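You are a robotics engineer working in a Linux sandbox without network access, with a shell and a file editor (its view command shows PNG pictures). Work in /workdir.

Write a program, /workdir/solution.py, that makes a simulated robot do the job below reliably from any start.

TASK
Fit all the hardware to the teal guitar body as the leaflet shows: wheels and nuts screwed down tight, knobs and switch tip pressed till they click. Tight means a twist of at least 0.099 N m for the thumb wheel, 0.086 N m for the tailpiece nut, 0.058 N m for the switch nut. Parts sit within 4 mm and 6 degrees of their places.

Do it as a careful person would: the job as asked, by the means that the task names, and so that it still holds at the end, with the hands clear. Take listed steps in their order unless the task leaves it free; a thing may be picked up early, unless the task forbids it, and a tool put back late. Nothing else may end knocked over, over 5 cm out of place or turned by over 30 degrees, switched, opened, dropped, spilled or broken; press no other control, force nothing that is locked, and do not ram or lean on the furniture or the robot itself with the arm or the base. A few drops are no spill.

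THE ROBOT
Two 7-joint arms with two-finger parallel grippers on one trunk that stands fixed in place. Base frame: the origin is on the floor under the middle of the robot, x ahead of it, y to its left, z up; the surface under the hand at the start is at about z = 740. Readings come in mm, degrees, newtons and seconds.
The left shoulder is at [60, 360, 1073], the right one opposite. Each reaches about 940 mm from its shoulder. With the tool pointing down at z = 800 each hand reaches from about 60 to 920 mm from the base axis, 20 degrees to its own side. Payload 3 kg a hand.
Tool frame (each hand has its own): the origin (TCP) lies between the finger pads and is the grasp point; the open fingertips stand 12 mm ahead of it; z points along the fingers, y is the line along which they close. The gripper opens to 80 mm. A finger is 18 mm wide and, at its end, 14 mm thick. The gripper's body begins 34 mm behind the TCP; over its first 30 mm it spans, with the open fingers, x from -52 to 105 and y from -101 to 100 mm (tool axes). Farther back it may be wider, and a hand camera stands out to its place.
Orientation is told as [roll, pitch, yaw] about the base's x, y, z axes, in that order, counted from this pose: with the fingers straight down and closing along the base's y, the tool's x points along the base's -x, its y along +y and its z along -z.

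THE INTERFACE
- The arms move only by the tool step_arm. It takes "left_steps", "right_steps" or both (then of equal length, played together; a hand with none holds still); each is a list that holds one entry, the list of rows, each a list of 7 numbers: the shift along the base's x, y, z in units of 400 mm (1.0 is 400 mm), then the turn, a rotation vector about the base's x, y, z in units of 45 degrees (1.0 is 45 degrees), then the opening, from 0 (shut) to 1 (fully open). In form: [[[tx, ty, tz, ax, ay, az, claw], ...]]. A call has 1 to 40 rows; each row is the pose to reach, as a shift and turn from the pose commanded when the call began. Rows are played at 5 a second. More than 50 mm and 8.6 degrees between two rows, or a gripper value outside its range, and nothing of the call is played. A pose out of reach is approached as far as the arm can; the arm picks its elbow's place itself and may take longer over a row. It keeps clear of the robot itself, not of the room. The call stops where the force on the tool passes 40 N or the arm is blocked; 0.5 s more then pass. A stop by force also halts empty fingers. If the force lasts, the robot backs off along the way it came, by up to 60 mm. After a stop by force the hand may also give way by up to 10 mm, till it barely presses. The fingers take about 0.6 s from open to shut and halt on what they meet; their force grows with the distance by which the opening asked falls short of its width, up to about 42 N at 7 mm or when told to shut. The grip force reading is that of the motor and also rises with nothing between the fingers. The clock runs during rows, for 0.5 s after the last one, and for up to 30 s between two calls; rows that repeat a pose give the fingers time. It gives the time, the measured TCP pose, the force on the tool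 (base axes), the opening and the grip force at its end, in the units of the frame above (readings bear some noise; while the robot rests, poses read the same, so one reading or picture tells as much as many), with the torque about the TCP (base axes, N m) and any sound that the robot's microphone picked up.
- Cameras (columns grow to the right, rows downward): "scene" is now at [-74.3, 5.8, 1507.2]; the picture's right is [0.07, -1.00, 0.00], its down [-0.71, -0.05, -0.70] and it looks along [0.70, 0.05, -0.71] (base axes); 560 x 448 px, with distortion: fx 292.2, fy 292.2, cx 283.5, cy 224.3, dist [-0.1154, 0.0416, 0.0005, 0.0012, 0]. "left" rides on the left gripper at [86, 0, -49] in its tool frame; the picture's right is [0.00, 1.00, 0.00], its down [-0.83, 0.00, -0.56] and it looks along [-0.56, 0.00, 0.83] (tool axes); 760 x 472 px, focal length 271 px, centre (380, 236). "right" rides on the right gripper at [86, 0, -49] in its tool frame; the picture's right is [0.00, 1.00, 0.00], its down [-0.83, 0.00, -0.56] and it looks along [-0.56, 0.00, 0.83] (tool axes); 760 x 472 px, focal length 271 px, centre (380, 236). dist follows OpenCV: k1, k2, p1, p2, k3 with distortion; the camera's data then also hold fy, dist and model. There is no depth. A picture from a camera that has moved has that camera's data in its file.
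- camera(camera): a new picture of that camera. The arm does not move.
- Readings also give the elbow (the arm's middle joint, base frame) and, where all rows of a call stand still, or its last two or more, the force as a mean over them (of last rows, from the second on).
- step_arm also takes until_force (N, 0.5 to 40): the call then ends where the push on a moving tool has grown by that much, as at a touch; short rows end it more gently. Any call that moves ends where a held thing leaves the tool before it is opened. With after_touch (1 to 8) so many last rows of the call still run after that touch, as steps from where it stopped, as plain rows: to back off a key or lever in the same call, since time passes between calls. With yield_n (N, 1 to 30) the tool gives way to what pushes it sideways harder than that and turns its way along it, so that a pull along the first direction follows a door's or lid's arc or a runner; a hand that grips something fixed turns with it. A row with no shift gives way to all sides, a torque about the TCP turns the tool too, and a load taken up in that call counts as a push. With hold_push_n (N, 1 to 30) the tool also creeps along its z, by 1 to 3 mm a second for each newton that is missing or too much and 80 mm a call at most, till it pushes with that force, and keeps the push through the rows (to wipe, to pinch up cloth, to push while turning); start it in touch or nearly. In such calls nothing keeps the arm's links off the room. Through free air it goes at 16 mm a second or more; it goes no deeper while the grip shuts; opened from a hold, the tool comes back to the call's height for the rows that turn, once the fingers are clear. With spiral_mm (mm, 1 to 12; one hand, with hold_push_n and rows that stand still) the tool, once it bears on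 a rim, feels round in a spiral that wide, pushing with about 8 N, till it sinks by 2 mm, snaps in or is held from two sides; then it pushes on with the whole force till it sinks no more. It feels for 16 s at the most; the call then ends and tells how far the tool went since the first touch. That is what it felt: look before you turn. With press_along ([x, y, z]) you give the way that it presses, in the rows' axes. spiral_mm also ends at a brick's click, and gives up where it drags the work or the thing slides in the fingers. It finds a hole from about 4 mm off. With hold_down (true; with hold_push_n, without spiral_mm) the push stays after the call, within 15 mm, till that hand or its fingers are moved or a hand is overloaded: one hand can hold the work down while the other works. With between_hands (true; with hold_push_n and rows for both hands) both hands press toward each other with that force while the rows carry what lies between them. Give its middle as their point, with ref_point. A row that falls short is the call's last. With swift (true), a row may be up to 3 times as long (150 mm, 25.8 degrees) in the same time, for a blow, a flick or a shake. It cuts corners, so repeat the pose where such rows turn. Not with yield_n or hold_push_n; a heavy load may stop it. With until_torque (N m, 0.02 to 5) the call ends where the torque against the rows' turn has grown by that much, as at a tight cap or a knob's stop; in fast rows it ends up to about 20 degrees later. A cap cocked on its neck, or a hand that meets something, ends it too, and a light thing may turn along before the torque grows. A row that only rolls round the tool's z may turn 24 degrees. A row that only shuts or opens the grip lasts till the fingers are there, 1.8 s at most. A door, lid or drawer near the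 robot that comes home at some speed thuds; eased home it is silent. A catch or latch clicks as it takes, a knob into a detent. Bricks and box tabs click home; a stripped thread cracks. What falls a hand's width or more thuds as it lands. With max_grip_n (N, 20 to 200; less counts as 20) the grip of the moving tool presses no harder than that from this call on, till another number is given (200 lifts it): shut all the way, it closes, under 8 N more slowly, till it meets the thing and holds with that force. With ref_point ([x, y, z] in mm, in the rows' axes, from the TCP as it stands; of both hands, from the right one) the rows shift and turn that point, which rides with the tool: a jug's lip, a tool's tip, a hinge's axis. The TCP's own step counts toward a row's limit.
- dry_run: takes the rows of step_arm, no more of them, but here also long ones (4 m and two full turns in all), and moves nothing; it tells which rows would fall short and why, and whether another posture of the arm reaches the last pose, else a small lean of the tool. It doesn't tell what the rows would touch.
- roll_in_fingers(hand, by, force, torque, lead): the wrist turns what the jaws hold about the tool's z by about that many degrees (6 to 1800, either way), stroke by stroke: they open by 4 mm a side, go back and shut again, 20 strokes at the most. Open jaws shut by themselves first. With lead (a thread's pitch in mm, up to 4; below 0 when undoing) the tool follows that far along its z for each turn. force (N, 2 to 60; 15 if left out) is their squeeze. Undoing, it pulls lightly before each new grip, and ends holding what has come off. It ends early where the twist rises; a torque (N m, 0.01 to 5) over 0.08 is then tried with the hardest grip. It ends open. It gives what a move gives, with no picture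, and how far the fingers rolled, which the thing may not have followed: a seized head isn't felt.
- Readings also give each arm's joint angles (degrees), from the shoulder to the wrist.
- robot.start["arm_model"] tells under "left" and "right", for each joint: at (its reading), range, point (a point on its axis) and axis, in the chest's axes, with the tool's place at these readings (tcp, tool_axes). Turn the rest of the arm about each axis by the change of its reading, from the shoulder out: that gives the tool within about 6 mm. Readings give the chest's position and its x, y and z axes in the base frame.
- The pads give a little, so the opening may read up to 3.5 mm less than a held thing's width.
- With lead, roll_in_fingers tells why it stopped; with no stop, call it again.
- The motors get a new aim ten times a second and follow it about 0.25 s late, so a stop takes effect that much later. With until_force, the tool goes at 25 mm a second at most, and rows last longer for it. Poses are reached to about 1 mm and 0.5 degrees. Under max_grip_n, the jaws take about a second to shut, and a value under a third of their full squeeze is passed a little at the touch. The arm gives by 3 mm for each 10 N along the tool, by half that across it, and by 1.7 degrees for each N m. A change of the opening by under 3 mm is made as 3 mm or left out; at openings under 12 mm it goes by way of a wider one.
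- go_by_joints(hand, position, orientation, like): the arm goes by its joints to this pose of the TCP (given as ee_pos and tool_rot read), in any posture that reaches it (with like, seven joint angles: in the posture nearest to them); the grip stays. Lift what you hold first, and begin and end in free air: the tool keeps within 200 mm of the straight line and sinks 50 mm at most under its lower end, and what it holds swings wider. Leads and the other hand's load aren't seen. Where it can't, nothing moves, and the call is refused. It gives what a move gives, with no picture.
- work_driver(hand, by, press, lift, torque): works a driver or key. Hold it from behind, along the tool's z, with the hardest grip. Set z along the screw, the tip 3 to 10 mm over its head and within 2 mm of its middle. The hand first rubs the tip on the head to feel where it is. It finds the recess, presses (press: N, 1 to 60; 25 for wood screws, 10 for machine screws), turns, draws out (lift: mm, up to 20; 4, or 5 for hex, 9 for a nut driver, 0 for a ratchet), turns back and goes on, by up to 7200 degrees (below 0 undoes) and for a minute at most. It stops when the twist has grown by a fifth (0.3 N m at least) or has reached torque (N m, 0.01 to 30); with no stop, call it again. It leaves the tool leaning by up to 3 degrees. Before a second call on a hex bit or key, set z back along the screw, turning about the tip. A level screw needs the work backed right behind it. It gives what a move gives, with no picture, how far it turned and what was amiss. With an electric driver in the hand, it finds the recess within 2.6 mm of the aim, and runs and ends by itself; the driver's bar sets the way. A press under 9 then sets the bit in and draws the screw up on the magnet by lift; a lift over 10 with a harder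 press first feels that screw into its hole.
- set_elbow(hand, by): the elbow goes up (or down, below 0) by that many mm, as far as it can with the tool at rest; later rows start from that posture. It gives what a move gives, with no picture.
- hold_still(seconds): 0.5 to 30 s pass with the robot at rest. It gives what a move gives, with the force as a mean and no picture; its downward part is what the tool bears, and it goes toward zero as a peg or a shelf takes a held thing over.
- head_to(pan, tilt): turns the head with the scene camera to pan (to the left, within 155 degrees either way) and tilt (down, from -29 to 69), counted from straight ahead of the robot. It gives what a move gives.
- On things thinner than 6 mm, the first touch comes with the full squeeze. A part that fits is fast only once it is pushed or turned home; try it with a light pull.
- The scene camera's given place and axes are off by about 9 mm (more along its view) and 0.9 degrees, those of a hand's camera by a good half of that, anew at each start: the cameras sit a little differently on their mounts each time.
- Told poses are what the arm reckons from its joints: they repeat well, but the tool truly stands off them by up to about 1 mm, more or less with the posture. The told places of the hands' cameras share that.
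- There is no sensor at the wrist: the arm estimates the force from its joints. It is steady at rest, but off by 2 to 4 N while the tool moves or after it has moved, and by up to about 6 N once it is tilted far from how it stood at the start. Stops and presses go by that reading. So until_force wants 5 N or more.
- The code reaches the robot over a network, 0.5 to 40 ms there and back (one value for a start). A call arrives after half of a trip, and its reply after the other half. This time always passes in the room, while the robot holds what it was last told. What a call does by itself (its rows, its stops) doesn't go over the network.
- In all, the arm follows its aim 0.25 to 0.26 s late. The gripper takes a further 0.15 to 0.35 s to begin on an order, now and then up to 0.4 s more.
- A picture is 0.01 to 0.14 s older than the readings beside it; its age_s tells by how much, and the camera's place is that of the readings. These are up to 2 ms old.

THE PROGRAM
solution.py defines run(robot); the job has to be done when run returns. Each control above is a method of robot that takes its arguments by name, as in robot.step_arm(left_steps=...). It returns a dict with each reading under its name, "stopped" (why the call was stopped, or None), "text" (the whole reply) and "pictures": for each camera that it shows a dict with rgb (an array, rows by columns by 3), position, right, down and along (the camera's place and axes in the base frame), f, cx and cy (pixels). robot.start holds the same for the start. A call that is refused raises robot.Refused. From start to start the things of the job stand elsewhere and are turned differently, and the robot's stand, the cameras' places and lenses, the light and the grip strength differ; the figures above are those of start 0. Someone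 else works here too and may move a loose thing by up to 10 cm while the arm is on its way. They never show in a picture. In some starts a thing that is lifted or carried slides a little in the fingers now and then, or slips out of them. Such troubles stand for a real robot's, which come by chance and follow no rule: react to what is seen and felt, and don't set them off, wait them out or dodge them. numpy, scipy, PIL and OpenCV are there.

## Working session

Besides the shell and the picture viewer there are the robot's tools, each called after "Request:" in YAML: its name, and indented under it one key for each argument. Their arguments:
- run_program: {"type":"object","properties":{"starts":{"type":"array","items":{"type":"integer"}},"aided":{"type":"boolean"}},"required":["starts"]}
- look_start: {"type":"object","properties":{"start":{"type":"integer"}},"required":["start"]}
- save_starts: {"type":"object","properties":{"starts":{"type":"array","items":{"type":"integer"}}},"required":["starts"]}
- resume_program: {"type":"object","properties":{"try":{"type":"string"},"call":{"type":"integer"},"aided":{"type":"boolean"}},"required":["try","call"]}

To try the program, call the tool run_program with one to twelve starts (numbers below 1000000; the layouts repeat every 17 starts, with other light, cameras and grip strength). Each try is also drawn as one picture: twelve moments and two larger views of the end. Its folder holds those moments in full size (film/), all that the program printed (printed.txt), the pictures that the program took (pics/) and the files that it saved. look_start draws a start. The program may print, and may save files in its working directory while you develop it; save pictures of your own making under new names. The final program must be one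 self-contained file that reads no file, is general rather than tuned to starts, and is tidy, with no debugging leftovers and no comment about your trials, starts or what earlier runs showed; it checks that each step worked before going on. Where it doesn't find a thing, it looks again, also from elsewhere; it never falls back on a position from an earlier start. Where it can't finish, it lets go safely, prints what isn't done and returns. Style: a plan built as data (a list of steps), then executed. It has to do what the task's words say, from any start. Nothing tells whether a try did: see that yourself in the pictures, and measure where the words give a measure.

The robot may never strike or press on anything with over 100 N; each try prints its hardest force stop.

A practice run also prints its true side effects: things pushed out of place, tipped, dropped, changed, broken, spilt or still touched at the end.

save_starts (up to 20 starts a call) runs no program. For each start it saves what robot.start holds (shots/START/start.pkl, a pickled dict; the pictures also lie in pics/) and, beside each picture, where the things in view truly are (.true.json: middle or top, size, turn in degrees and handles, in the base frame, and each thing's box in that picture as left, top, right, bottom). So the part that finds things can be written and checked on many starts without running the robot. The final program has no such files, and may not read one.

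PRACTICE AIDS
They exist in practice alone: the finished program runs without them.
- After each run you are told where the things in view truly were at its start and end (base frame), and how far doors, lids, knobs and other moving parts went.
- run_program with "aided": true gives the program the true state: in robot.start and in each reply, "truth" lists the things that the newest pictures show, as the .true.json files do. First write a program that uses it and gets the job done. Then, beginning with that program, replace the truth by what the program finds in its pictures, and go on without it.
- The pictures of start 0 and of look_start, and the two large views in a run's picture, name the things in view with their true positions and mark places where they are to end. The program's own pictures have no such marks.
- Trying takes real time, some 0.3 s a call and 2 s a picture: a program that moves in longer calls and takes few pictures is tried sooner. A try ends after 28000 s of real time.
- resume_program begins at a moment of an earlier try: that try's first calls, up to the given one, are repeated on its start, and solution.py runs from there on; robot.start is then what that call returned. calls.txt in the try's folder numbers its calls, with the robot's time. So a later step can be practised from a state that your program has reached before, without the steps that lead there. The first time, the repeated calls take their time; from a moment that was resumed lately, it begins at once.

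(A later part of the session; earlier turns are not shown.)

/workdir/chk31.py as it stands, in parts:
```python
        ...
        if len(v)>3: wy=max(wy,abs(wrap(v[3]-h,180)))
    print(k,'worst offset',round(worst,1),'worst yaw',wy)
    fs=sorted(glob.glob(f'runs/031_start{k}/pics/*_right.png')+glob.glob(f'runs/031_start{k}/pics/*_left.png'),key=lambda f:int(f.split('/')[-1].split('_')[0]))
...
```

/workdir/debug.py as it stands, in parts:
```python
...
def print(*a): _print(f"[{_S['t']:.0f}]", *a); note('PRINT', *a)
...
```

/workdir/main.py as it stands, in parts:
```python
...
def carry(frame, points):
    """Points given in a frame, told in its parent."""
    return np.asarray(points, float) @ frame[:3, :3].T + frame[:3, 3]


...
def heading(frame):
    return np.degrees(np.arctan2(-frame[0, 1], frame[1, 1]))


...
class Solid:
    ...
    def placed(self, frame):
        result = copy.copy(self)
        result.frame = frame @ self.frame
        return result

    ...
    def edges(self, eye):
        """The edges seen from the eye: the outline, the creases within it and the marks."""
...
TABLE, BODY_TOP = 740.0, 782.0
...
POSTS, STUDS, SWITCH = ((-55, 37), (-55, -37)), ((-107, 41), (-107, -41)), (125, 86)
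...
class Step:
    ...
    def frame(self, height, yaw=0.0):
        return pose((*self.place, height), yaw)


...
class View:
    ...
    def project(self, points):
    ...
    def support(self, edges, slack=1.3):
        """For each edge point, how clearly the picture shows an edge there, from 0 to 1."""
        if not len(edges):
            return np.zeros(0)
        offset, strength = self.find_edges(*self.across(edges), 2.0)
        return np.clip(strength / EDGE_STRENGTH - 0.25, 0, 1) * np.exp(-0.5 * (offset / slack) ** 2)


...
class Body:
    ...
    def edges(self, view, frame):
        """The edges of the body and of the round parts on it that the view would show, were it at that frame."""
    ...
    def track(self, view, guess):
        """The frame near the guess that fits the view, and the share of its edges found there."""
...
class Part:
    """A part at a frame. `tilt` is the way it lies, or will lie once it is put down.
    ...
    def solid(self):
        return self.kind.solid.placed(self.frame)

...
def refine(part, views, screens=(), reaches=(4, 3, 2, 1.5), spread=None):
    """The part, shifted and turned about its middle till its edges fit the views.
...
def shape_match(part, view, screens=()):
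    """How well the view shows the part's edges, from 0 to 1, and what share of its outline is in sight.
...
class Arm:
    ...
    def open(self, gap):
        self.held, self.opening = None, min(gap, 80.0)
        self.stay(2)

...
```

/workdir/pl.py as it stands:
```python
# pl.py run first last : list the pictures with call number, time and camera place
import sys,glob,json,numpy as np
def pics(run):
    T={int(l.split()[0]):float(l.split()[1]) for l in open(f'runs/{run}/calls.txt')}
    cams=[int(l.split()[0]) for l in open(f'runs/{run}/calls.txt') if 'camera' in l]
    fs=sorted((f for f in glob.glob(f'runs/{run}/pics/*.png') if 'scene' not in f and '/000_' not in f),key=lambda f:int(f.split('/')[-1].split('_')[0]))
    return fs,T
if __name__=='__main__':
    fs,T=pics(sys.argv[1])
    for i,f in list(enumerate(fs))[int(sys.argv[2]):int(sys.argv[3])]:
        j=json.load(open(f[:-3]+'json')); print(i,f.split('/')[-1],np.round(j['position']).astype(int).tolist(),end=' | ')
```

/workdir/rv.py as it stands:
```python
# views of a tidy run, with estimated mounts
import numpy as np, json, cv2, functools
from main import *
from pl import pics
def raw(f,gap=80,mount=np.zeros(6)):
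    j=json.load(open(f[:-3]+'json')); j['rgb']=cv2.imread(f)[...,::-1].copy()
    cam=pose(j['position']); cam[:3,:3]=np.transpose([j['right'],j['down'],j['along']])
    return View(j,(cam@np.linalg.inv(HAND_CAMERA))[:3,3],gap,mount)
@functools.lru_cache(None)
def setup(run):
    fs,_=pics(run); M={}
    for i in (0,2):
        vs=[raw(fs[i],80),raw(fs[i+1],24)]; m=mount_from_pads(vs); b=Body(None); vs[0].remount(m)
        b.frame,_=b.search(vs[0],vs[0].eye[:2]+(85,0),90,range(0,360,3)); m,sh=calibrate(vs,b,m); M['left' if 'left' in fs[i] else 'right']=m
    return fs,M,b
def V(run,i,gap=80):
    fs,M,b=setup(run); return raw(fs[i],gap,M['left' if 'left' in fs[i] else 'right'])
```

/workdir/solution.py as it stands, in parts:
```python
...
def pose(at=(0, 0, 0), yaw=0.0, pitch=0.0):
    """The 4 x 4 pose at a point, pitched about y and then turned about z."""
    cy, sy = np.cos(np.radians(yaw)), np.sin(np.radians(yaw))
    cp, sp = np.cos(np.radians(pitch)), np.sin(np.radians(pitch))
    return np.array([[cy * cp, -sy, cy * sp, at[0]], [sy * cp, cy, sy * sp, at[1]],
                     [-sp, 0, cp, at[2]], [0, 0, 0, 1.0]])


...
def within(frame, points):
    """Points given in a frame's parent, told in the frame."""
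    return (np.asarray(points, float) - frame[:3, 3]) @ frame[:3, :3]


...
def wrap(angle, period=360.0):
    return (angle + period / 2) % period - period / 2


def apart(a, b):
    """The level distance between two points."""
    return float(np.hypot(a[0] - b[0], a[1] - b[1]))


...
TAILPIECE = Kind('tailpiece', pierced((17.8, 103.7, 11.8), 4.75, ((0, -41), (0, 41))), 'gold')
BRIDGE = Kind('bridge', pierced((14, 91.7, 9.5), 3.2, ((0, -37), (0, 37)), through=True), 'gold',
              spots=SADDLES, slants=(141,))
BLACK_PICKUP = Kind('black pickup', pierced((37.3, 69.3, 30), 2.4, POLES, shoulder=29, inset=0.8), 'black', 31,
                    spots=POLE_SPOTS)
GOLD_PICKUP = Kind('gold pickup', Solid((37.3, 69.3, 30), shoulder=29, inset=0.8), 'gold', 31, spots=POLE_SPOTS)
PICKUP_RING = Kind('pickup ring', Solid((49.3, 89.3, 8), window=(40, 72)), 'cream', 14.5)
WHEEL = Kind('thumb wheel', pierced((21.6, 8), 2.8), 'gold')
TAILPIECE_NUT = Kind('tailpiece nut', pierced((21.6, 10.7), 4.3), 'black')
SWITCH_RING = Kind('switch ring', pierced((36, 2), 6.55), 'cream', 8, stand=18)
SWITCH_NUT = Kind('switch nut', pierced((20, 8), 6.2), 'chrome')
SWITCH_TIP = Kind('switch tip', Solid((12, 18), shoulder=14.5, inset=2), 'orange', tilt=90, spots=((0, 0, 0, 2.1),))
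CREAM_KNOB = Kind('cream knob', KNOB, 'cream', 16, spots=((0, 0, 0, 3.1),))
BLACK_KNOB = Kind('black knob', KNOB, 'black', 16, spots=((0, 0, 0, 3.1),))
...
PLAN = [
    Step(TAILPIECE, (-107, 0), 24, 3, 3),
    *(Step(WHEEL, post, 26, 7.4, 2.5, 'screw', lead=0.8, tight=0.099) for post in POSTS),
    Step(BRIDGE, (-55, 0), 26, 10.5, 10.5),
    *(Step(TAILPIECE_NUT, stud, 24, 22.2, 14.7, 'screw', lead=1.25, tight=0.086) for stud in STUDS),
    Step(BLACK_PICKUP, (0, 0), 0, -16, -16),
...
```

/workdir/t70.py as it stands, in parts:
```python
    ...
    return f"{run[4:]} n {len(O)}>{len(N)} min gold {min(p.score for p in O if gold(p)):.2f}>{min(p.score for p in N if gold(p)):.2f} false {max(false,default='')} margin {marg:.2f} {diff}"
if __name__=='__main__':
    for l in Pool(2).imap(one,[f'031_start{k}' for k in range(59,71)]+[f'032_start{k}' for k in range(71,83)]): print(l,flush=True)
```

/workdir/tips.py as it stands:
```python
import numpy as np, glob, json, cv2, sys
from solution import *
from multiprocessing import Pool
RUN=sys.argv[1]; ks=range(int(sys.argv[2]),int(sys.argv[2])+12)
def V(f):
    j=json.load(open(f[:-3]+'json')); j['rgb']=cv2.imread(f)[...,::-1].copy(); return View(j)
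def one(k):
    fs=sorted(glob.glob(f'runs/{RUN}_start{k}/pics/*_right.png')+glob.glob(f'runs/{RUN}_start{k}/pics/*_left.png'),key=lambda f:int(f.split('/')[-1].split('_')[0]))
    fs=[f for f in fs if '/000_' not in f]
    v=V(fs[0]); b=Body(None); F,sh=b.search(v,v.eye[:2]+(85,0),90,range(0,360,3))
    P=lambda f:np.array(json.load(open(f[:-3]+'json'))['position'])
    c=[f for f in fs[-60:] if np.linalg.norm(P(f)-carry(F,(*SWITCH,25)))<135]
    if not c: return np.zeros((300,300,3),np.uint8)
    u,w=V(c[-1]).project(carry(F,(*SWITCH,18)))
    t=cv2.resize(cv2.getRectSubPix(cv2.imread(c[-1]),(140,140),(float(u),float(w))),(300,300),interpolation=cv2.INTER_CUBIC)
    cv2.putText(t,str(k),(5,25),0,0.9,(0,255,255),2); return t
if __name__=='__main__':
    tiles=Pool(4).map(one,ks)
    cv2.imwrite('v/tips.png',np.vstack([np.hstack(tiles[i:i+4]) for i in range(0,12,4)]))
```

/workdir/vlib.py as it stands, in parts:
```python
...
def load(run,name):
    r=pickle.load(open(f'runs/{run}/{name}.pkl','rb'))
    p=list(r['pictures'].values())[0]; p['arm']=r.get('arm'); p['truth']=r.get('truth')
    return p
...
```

```bash
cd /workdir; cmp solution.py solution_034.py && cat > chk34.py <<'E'
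import numpy as np, glob, cv2
from solution import *
D={
83:((616,-65,-91),"gp 615 -142 781 -91;r 617 -61 786 -91;bp 617 -60 781 89;r 616 -142 786 89;br 618 -5 800 -91;tp 619 46 791 -91;sr 701 -187 783;w 581 -5 789;n 660 46 802;w 655 -6 789;n 578 48 802;ck 522 -26 793;ck 531 52 793;bk 520 92 793;bk 494 19 793"),
84:((516,-89,-90),"gp 517 -166 781 -90;r 517 -84 786 -89;bp 516 -84 781 90;r 517 -166 786 90;br 518 -30 800 -89;tp 516 23 791 90;sr 603 -208 783;w 554 -29 789;n 557 23 802;w 480 -30 789;n 475 22 802;ck 421 -52 793;ck 428 26 793;bk 416 66 793;bk 391 -8 793"),
85:((620,79,90),"gp 619 156 781 -90;r 619 74 786 89;bp 619 74 781 90;r 620 155 786 90;br 619 19 800 -91;tp 619 -33 791 89;sr 533 199 783;w 656 19 789;n 578 -33 802;w 582 19 789;n 660 -33 802;ck 707 -37 793;ck 715 41 793;bk 719 -77 793;bk 744 -3 793"),
86:((652,74,-87),"gp 657 -3 781 -87;r 657 -3 786 93;bp 653 79 781 -87;r 654 79 786 -87;br 651 133 800 -87;tp 648 186 791 -88;sr 746 -41 783;w 687 135 789;n 688 187 802;w 613 131 789;n 607 183 802;ck 556 106 793;ck 559 185 793;bk 524 149 793;bk 545 224 793"),
87:((458,-16,-90),"gp 458 -93 781 -90;r 458 -93 786 -90;bp 459 -11 781 90;r 460 -12 786 -90;br 458 44 800 -90;tp 459 96 791 90;sr 545 -137 783;w 421 44 789;n 499 96 802;w 495 44 789;n 417 96 802;ck 370 100 793;ck 363 22 793;bk 358 140 793;bk 333 65 793"),
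88:((497,-21,-91),"gp 496 -97 781 -90;r 496 -97 786 -91;bp 498 -15 781 89;r 498 -16 786 -91;br 499 40 800 -91;tp 500 92 791 89;sr 582 -142 783;w 536 39 789;n 458 92 802;w 462 40 789;n 540 91 802;ck 411 96 793;ck 402 18 793;bk 400 137 793;bk 374 63 793"),
89:((494,5,-84),"gp 503 -71 781 96;r 495 9 786 96;bp 495 9 781 -84;r 504 -72 786 -84;br 489 64 800 96;tp 484 117 791 96;sr 594 -106 783;n 442 111 802;n 524 120 802;ck 396 32 793;ck 395 110 793;bk 379 149 793;bk 362 72 793;sn 594 -105 788;st 594 -105 809"),
90:((462,-62,-88),"gp 465 -139 781 -88;r 465 -139 786 -88;bp 462 -58 781 92;r 461 -58 786 92;br 461 -3 800 92;tp 460 50 791 91;sr 552 -180 783;w 498 -2 789;n 419 48 802;w 424 -4 789;n 501 51 802;ck 372 51 793;ck 366 -27 793;bk 335 16 793;bk 358 90 793"),
91:((477,-63,-91),"gp 477 -141 781 89;r 479 -59 786 89;bp 478 -59 781 -91;r 476 -140 786 89;br 479 -3 800 89;tp 481 48 791 -91;sr 562 -185 783;w 443 -3 789;n 522 47 802;w 517 -4 789;n 440 49 802;ck 393 54 793;ck 383 -23 793;bk 355 21 793;bk 382 95 793"),
92:((563,-19,-90),"gp 565 -95 781 90;r 564 -13 786 90;bp 563 -14 781 -90;r 564 -96 786 90;br 565 41 800 90;tp 564 94 791 90;sr 650 -138 783;w 601 41 789;n 523 93 802;n 605 93 802;ck 468 19 793;ck 476 97 793;bk 439 63 793;bk 464 137 793;sn 651 -138 788"),
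93:((438,-27,-92),"gp 436 -104 781 88;r 440 -22 786 -92;bp 439 -21 781 88;r 436 -104 786 -92;br 442 32 800 -92;tp 444 84 791 -92;sr 521 -151 783;w 404 34 789;n 402 86 802;w 478 31 789;n 484 83 802;ck 355 92 793;ck 345 14 793;bk 317 59 793;bk 345 132 793"),
94:((550,8,-85),"gp 557 -69 781 95;r 550 13 786 -85;bp 550 13 781 95;r 557 -68 786 -85;br 546 67 800 -85;tp 541 120 791 -85;sr 647 -105 783;n 582 123 802;n 500 116 802;ck 452 37 793;ck 453 115 793;bk 438 154 793;bk 419 78 793;sn 647 -105 788;st 647 -105 809")}
K=dict(gp=GOLD_PICKUP,bp=BLACK_PICKUP,r=PICKUP_RING,br=BRIDGE,tp=TAILPIECE,sr=SWITCH_RING,w=WHEEL,n=TAILPIECE_NUT,ck=CREAM_KNOB,bk=BLACK_KNOB,sn=SWITCH_NUT,st=SWITCH_TIP)
tiles=[]
for k,((x,y,h),s) in D.items():
    F=pose((x,y,782),h)@pose((-4.6,1,0)); worst=wy=0
    for e in s.split(';'):
        n,*v=e.split(); v=list(map(float,v)); p=within(F,v[:3])
        worst=max(worst,min(apart(p,st.place) for st in PLAN if st.kind is K[n]))
        if len(v)>3: wy=max(wy,abs(wrap(v[3]-h,180)))
    print(k,'worst offset',round(worst,1),'worst yaw',wy)
    fs=sorted(glob.glob(f'runs/034_start{k}/pics/*_right.png')+glob.glob(f'runs/034_start{k}/pics/*_left.png'),key=lambda f:int(f.split('/')[-1].split('_')[0]))
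    t=cv2.resize(cv2.imread(fs[-1]),(570,354)); cv2.putText(t,str(k),(5,25),0,0.9,(0,255,255),2); tiles.append(t)
cv2.imwrite('v/end34.png',np.vstack([np.hstack(tiles[i:i+3]) for i in range(0,12,3)]))
E
python3 chk34.py; sed -i 's/c=\[f for f in fs\[-60:\] if np.linalg.norm(P(f)-carry(F,(\*SWITCH,25)))<135\]/c=[f for f in fs[-90:] if np.linalg.norm(P(f)-carry(F,(*SWITCH,25)))<135 and abs(V(f).project(carry(F,(*SWITCH,18)))[0]-380)<60]/' tips.py; python3 tips.py 034 83
```

```text
83 worst offset 0.8 worst yaw 0
84 worst offset 1.4 worst yaw 1.0
85 worst offset 1.7 worst yaw 1.0
86 worst offset 1.3 worst yaw 1.0
87 worst offset 1.3 worst yaw 0
88 worst offset 1.5 worst yaw 1.0
89 worst offset 1.1 worst yaw 0
90 worst offset 1.9 worst yaw 1.0
91 worst offset 1.4 worst yaw 0
92 worst offset 1.7 worst yaw 0
93 worst offset 1.4 worst yaw 0
94 worst offset 1.3 worst yaw 0
```

View /workdir/v/end34.png

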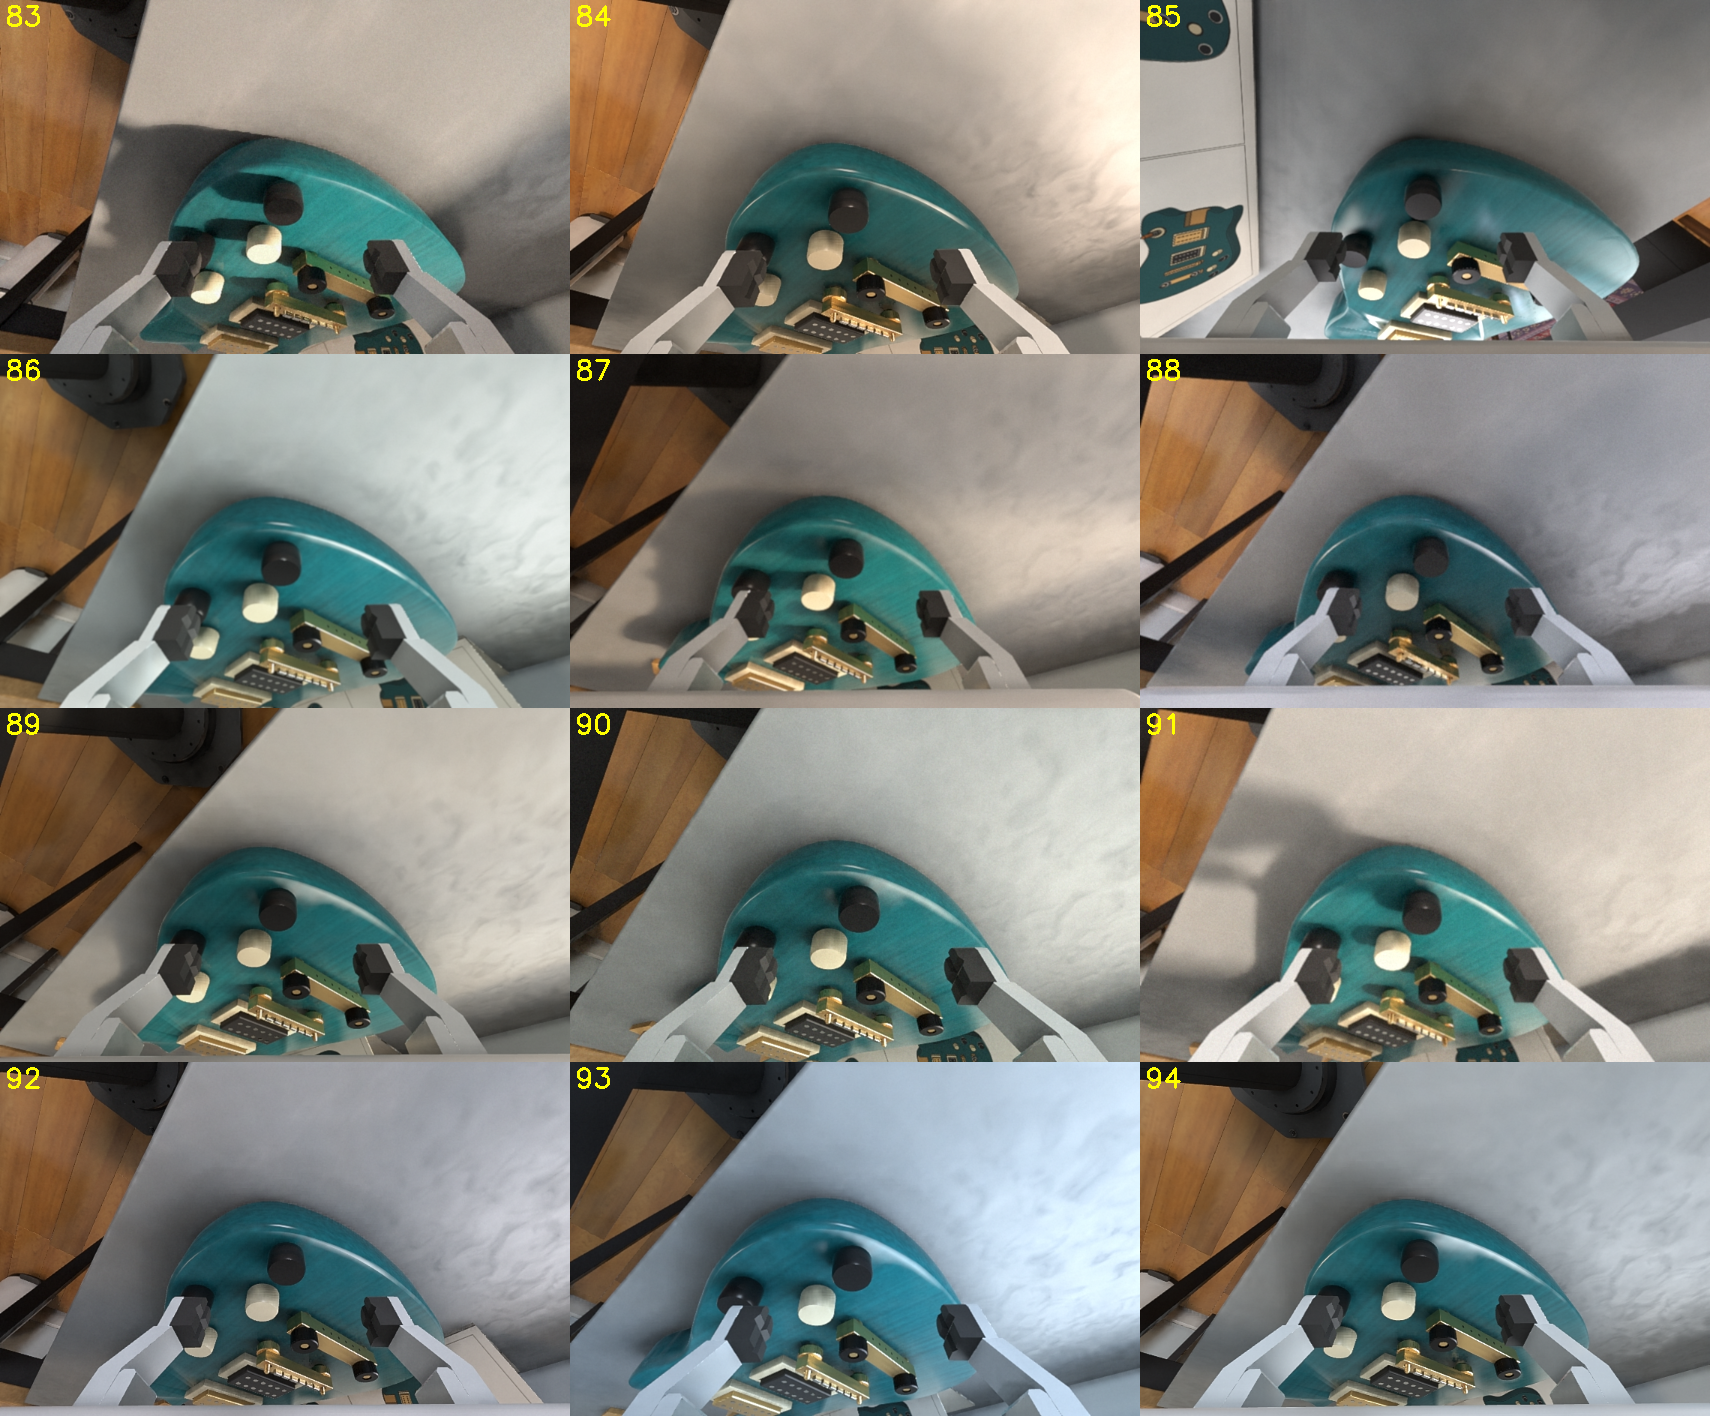

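View /workdir/v/tips.png

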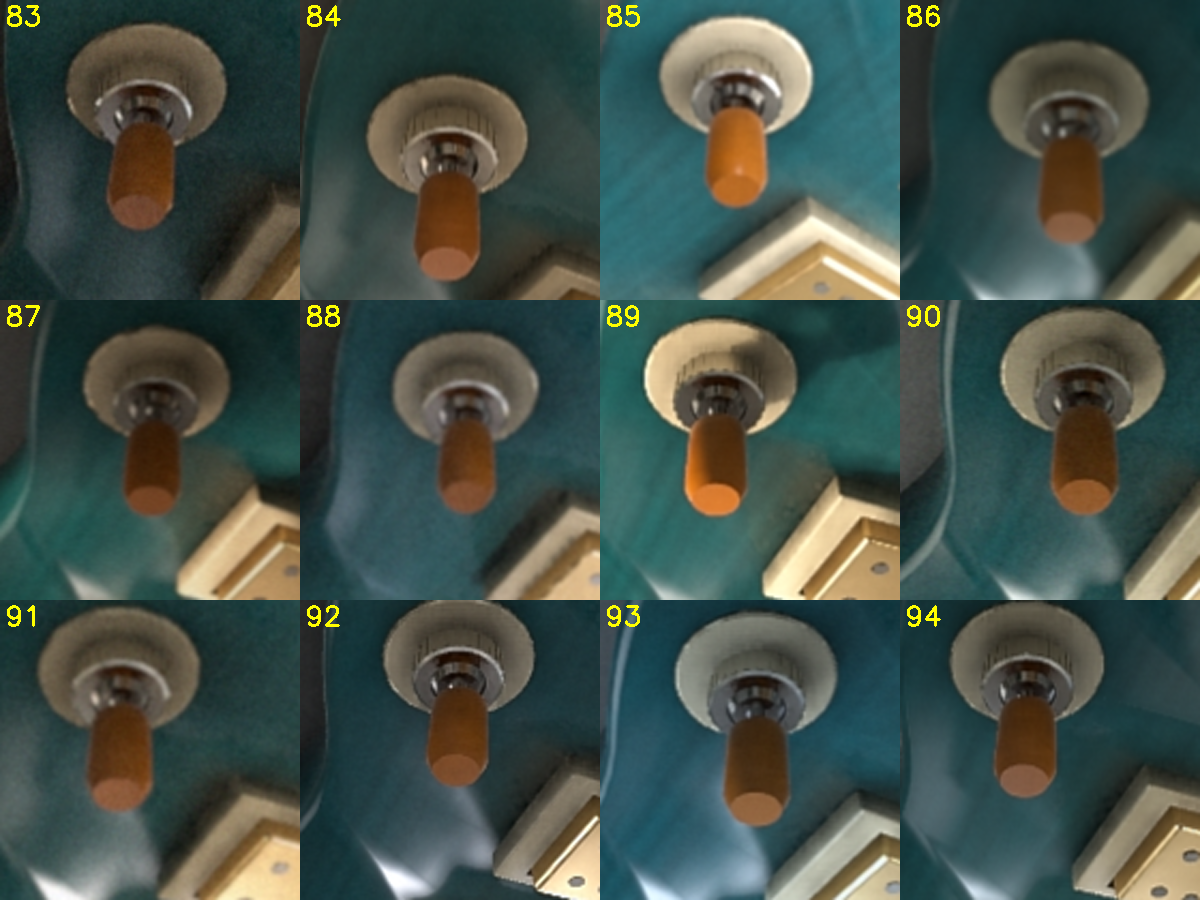

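```bash
cd /workdir && cat > t73.py <<'E'
import sys, pickle
from rv import *
from multiprocessing import Pool
NUT=PLAN[11]
def one(run):
    fs,M,b=setup(run); out=[]; F=b.frame.copy()
    for st in PLAN[:11]: b.parts[st]=st.kind.solid.placed(st.frame(st.seat))
    for i,f in enumerate(fs):
        if i<35: continue
        j=json.load(open(f[:-3]+'json'))
        if np.linalg.norm(np.array(j['position'])-carry(F,(*SWITCH,25)))>140: continue
        v=V(run,i)
        if apart(v.tool[:3,3],carry(F,(*SWITCH,0)))>5 or v.tool[2,2]>-0.99: continue
        b.doubtful=[NUT.kind.solid.placed(NUT.frame(h)) for h in (8,2)]
        b.frame,sh=b.track(v,pose((*F[:2,3],BODY_TOP),heading(F)))
        v.blinds=[]
        screens=b.bulk+[s.placed(b.frame) for s in b.parts.values()]; r=[]
        for h in (8,2):
            fit=refine(Part(NUT.kind,b.frame@NUT.frame(h)),[v],screens,(4,3,2,1.5),(0.7,0.7,1.5,0.01,0.7,0.7))
            r.append((shape_match(fit,v,screens)[0],within(b.frame,fit.frame[:3,3])[2],[v.support(e,0.7).mean() if len(e)>3 else -1 for e in fit.edges(v,screens)]))
        u,w=v.project(carry(b.frame,(*SWITCH,10)))
        out.append((i,r,cv2.getRectSubPix(cv2.imread(f),(110,110),(float(u),float(w))),b.frame.copy(),v.tool[2,3]))
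    return run,out
if __name__=='__main__':
    R=Pool(2).map(one,[f'034_start{k}' for k in range(83,95)]+[f'032_start{k}' for k in (71,72,73,75,76,77,78,79,80,81,82)]); pickle.dump(R,open('/tmp/nut.pkl','wb'))
    for run,out in R: print(run[-2:],' '.join(f'{i}:{r[0][0]:.2f}/{r[1][0]:.2f}' for i,r,*_ in out))
    tiles=[]
    for run,out in R:
        if run[-2:] in ('86','87','88','91'):
            for i,r,im,*_ in out[:(20 if run[-2:]=='86' else 4)]:
                t=cv2.resize(im,(220,220),interpolation=cv2.INTER_CUBIC); cv2.putText(t,f'{run[-2:]}#{i} {r[0][0]:.2f} {r[1][0]:.2f}',(3,16),0,0.55,(0,255,255),2); tiles.append(t)
    while len(tiles)%8: tiles.append(np.zeros_like(tiles[0]))
    cv2.imwrite('v/m.png',np.vstack([np.hstack(tiles[i:i+8]) for i in range(0,len(tiles),8)]))
E
time OMP_NUM_THREADS=1 python3 t73.py
```

```text
83 48:0.28/0.29 49:0.28/0.37 51:0.39/0.41 52:0.69/0.38 53:0.34/0.62 61:0.38/0.69 62:0.31/0.47
84 51:0.20/0.35 52:0.17/0.34 54:0.19/0.33 55:0.71/0.43 56:0.38/0.65 60:0.31/0.59 61:0.36/0.37
85 51:0.18/0.15 52:0.26/0.32 57:0.21/0.29 58:0.67/0.35 59:0.36/0.59 68:0.38/0.52 69:0.29/0.53
86 72:0.11/0.20 73:0.14/0.26 75:0.16/0.27 76:0.56/0.40 77:0.35/0.55 78:0.24/0.54 79:0.25/0.43 84:0.36/0.45 85:0.28/0.54 86:0.30/0.43 115:0.37/0.58 116:0.23/0.57 117:0.31/0.45 149:0.32/0.50 150:0.28/0.47 151:0.23/0.47 180:0.33/0.53 181:0.29/0.46 182:0.26/0.54 183:0.21/0.57 184:0.34/0.53 193:0.31/0.52 194:0.32/0.48
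87 54:0.16/0.27 55:0.26/0.36 57:0.20/0.40 58:0.58/0.40 59:0.29/0.58 63:0.26/0.59 64:0.34/0.54
88 88:0.20/0.26 89:0.25/0.34 91:0.28/0.41 92:0.66/0.34 93:0.38/0.56 101:0.35/0.51 102:0.35/0.42
89 54:0.17/0.27 55:0.23/0.33 57:0.25/0.45 58:0.68/0.46 59:0.29/0.64 67:0.35/0.66 68:0.30/0.58
90 49:0.26/0.37 51:0.24/0.40 52:0.69/0.38 53:0.32/0.62 61:0.39/0.58 62:0.36/0.43
91 45:0.26/0.28 46:0.15/0.32 48:0.26/0.33 49:0.58/0.38 50:0.35/0.61 58:0.38/0.50 59:0.35/0.45
92 48:0.21/0.32 49:0.27/0.41 51:0.28/0.42 52:0.74/0.54 53:0.34/0.58 62:0.38/0.64 63:0.44/0.53
93 82:0.18/0.28 83:0.22/0.35 85:0.18/0.42 86:0.60/0.41 87:0.33/0.63 91:0.27/0.64 92:0.24/0.51
94 173:0.14/0.24 174:0.25/0.36 176:0.29/0.45 177:0.67/0.44 178:0.32/0.66 186:0.28/0.62 187:0.34/0.50
71 48:0.21/0.24 49:0.21/0.38 51:0.21/0.44 52:0.68/0.43 53:0.35/0.61 63:0.31/0.63 64:0.35/0.48
72 51:0.25/0.36 52:0.20/0.38 54:0.25/0.41 55:0.66/0.47 56:0.40/0.54 64:0.38/0.61 65:0.30/0.57
73 46:0.26/0.44 48:0.26/0.38 49:0.69/0.42 50:0.26/0.71 58:0.31/0.68 59:0.32/0.55
75 45:0.25/0.30 46:0.21/0.33 48:0.20/0.37 49:0.60/0.34 50:0.25/0.64 58:0.29/0.64 59:0.27/0.50
76 48:0.17/0.29 49:0.21/0.33 51:0.30/0.35 52:0.67/0.45 53:0.37/0.67 61:0.39/0.65 62:0.34/0.60
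77 45:0.14/0.26 46:0.19/0.38 48:0.20/0.34 49:0.69/0.41 50:0.29/0.60 54:0.28/0.58 55:0.30/0.49
78 173:0.17/0.22 174:0.19/0.38 176:0.24/0.36 177:0.64/0.41 178:0.35/0.65 185:0.29/0.66 186:0.38/0.64 196:0.25/0.61 197:0.37/0.54
79 45:0.18/0.26 46:0.25/0.43 48:0.26/0.48 49:0.70/0.49 50:0.34/0.74 63:0.34/0.71 64:0.34/0.48
80 54:0.22/0.25 55:0.15/0.34 57:0.18/0.33 58:0.60/0.35 59:0.31/0.57 67:0.30/0.40 72:0.25/0.43 73:0.36/0.45 74:0.27/0.45 75:0.29/0.46
81 49:0.23/0.38 51:0.20/0.44 52:0.70/0.51 53:0.31/0.61 57:0.36/0.63 58:0.38/0.52
82 45:0.15/0.22 46:0.13/0.28 48:0.17/0.27 49:0.61/0.41 50:0.32/0.60 58:0.34/0.59 59:0.33/0.48
real	0m33.012s
user	0m59.932s
sys	0m0.521s
```

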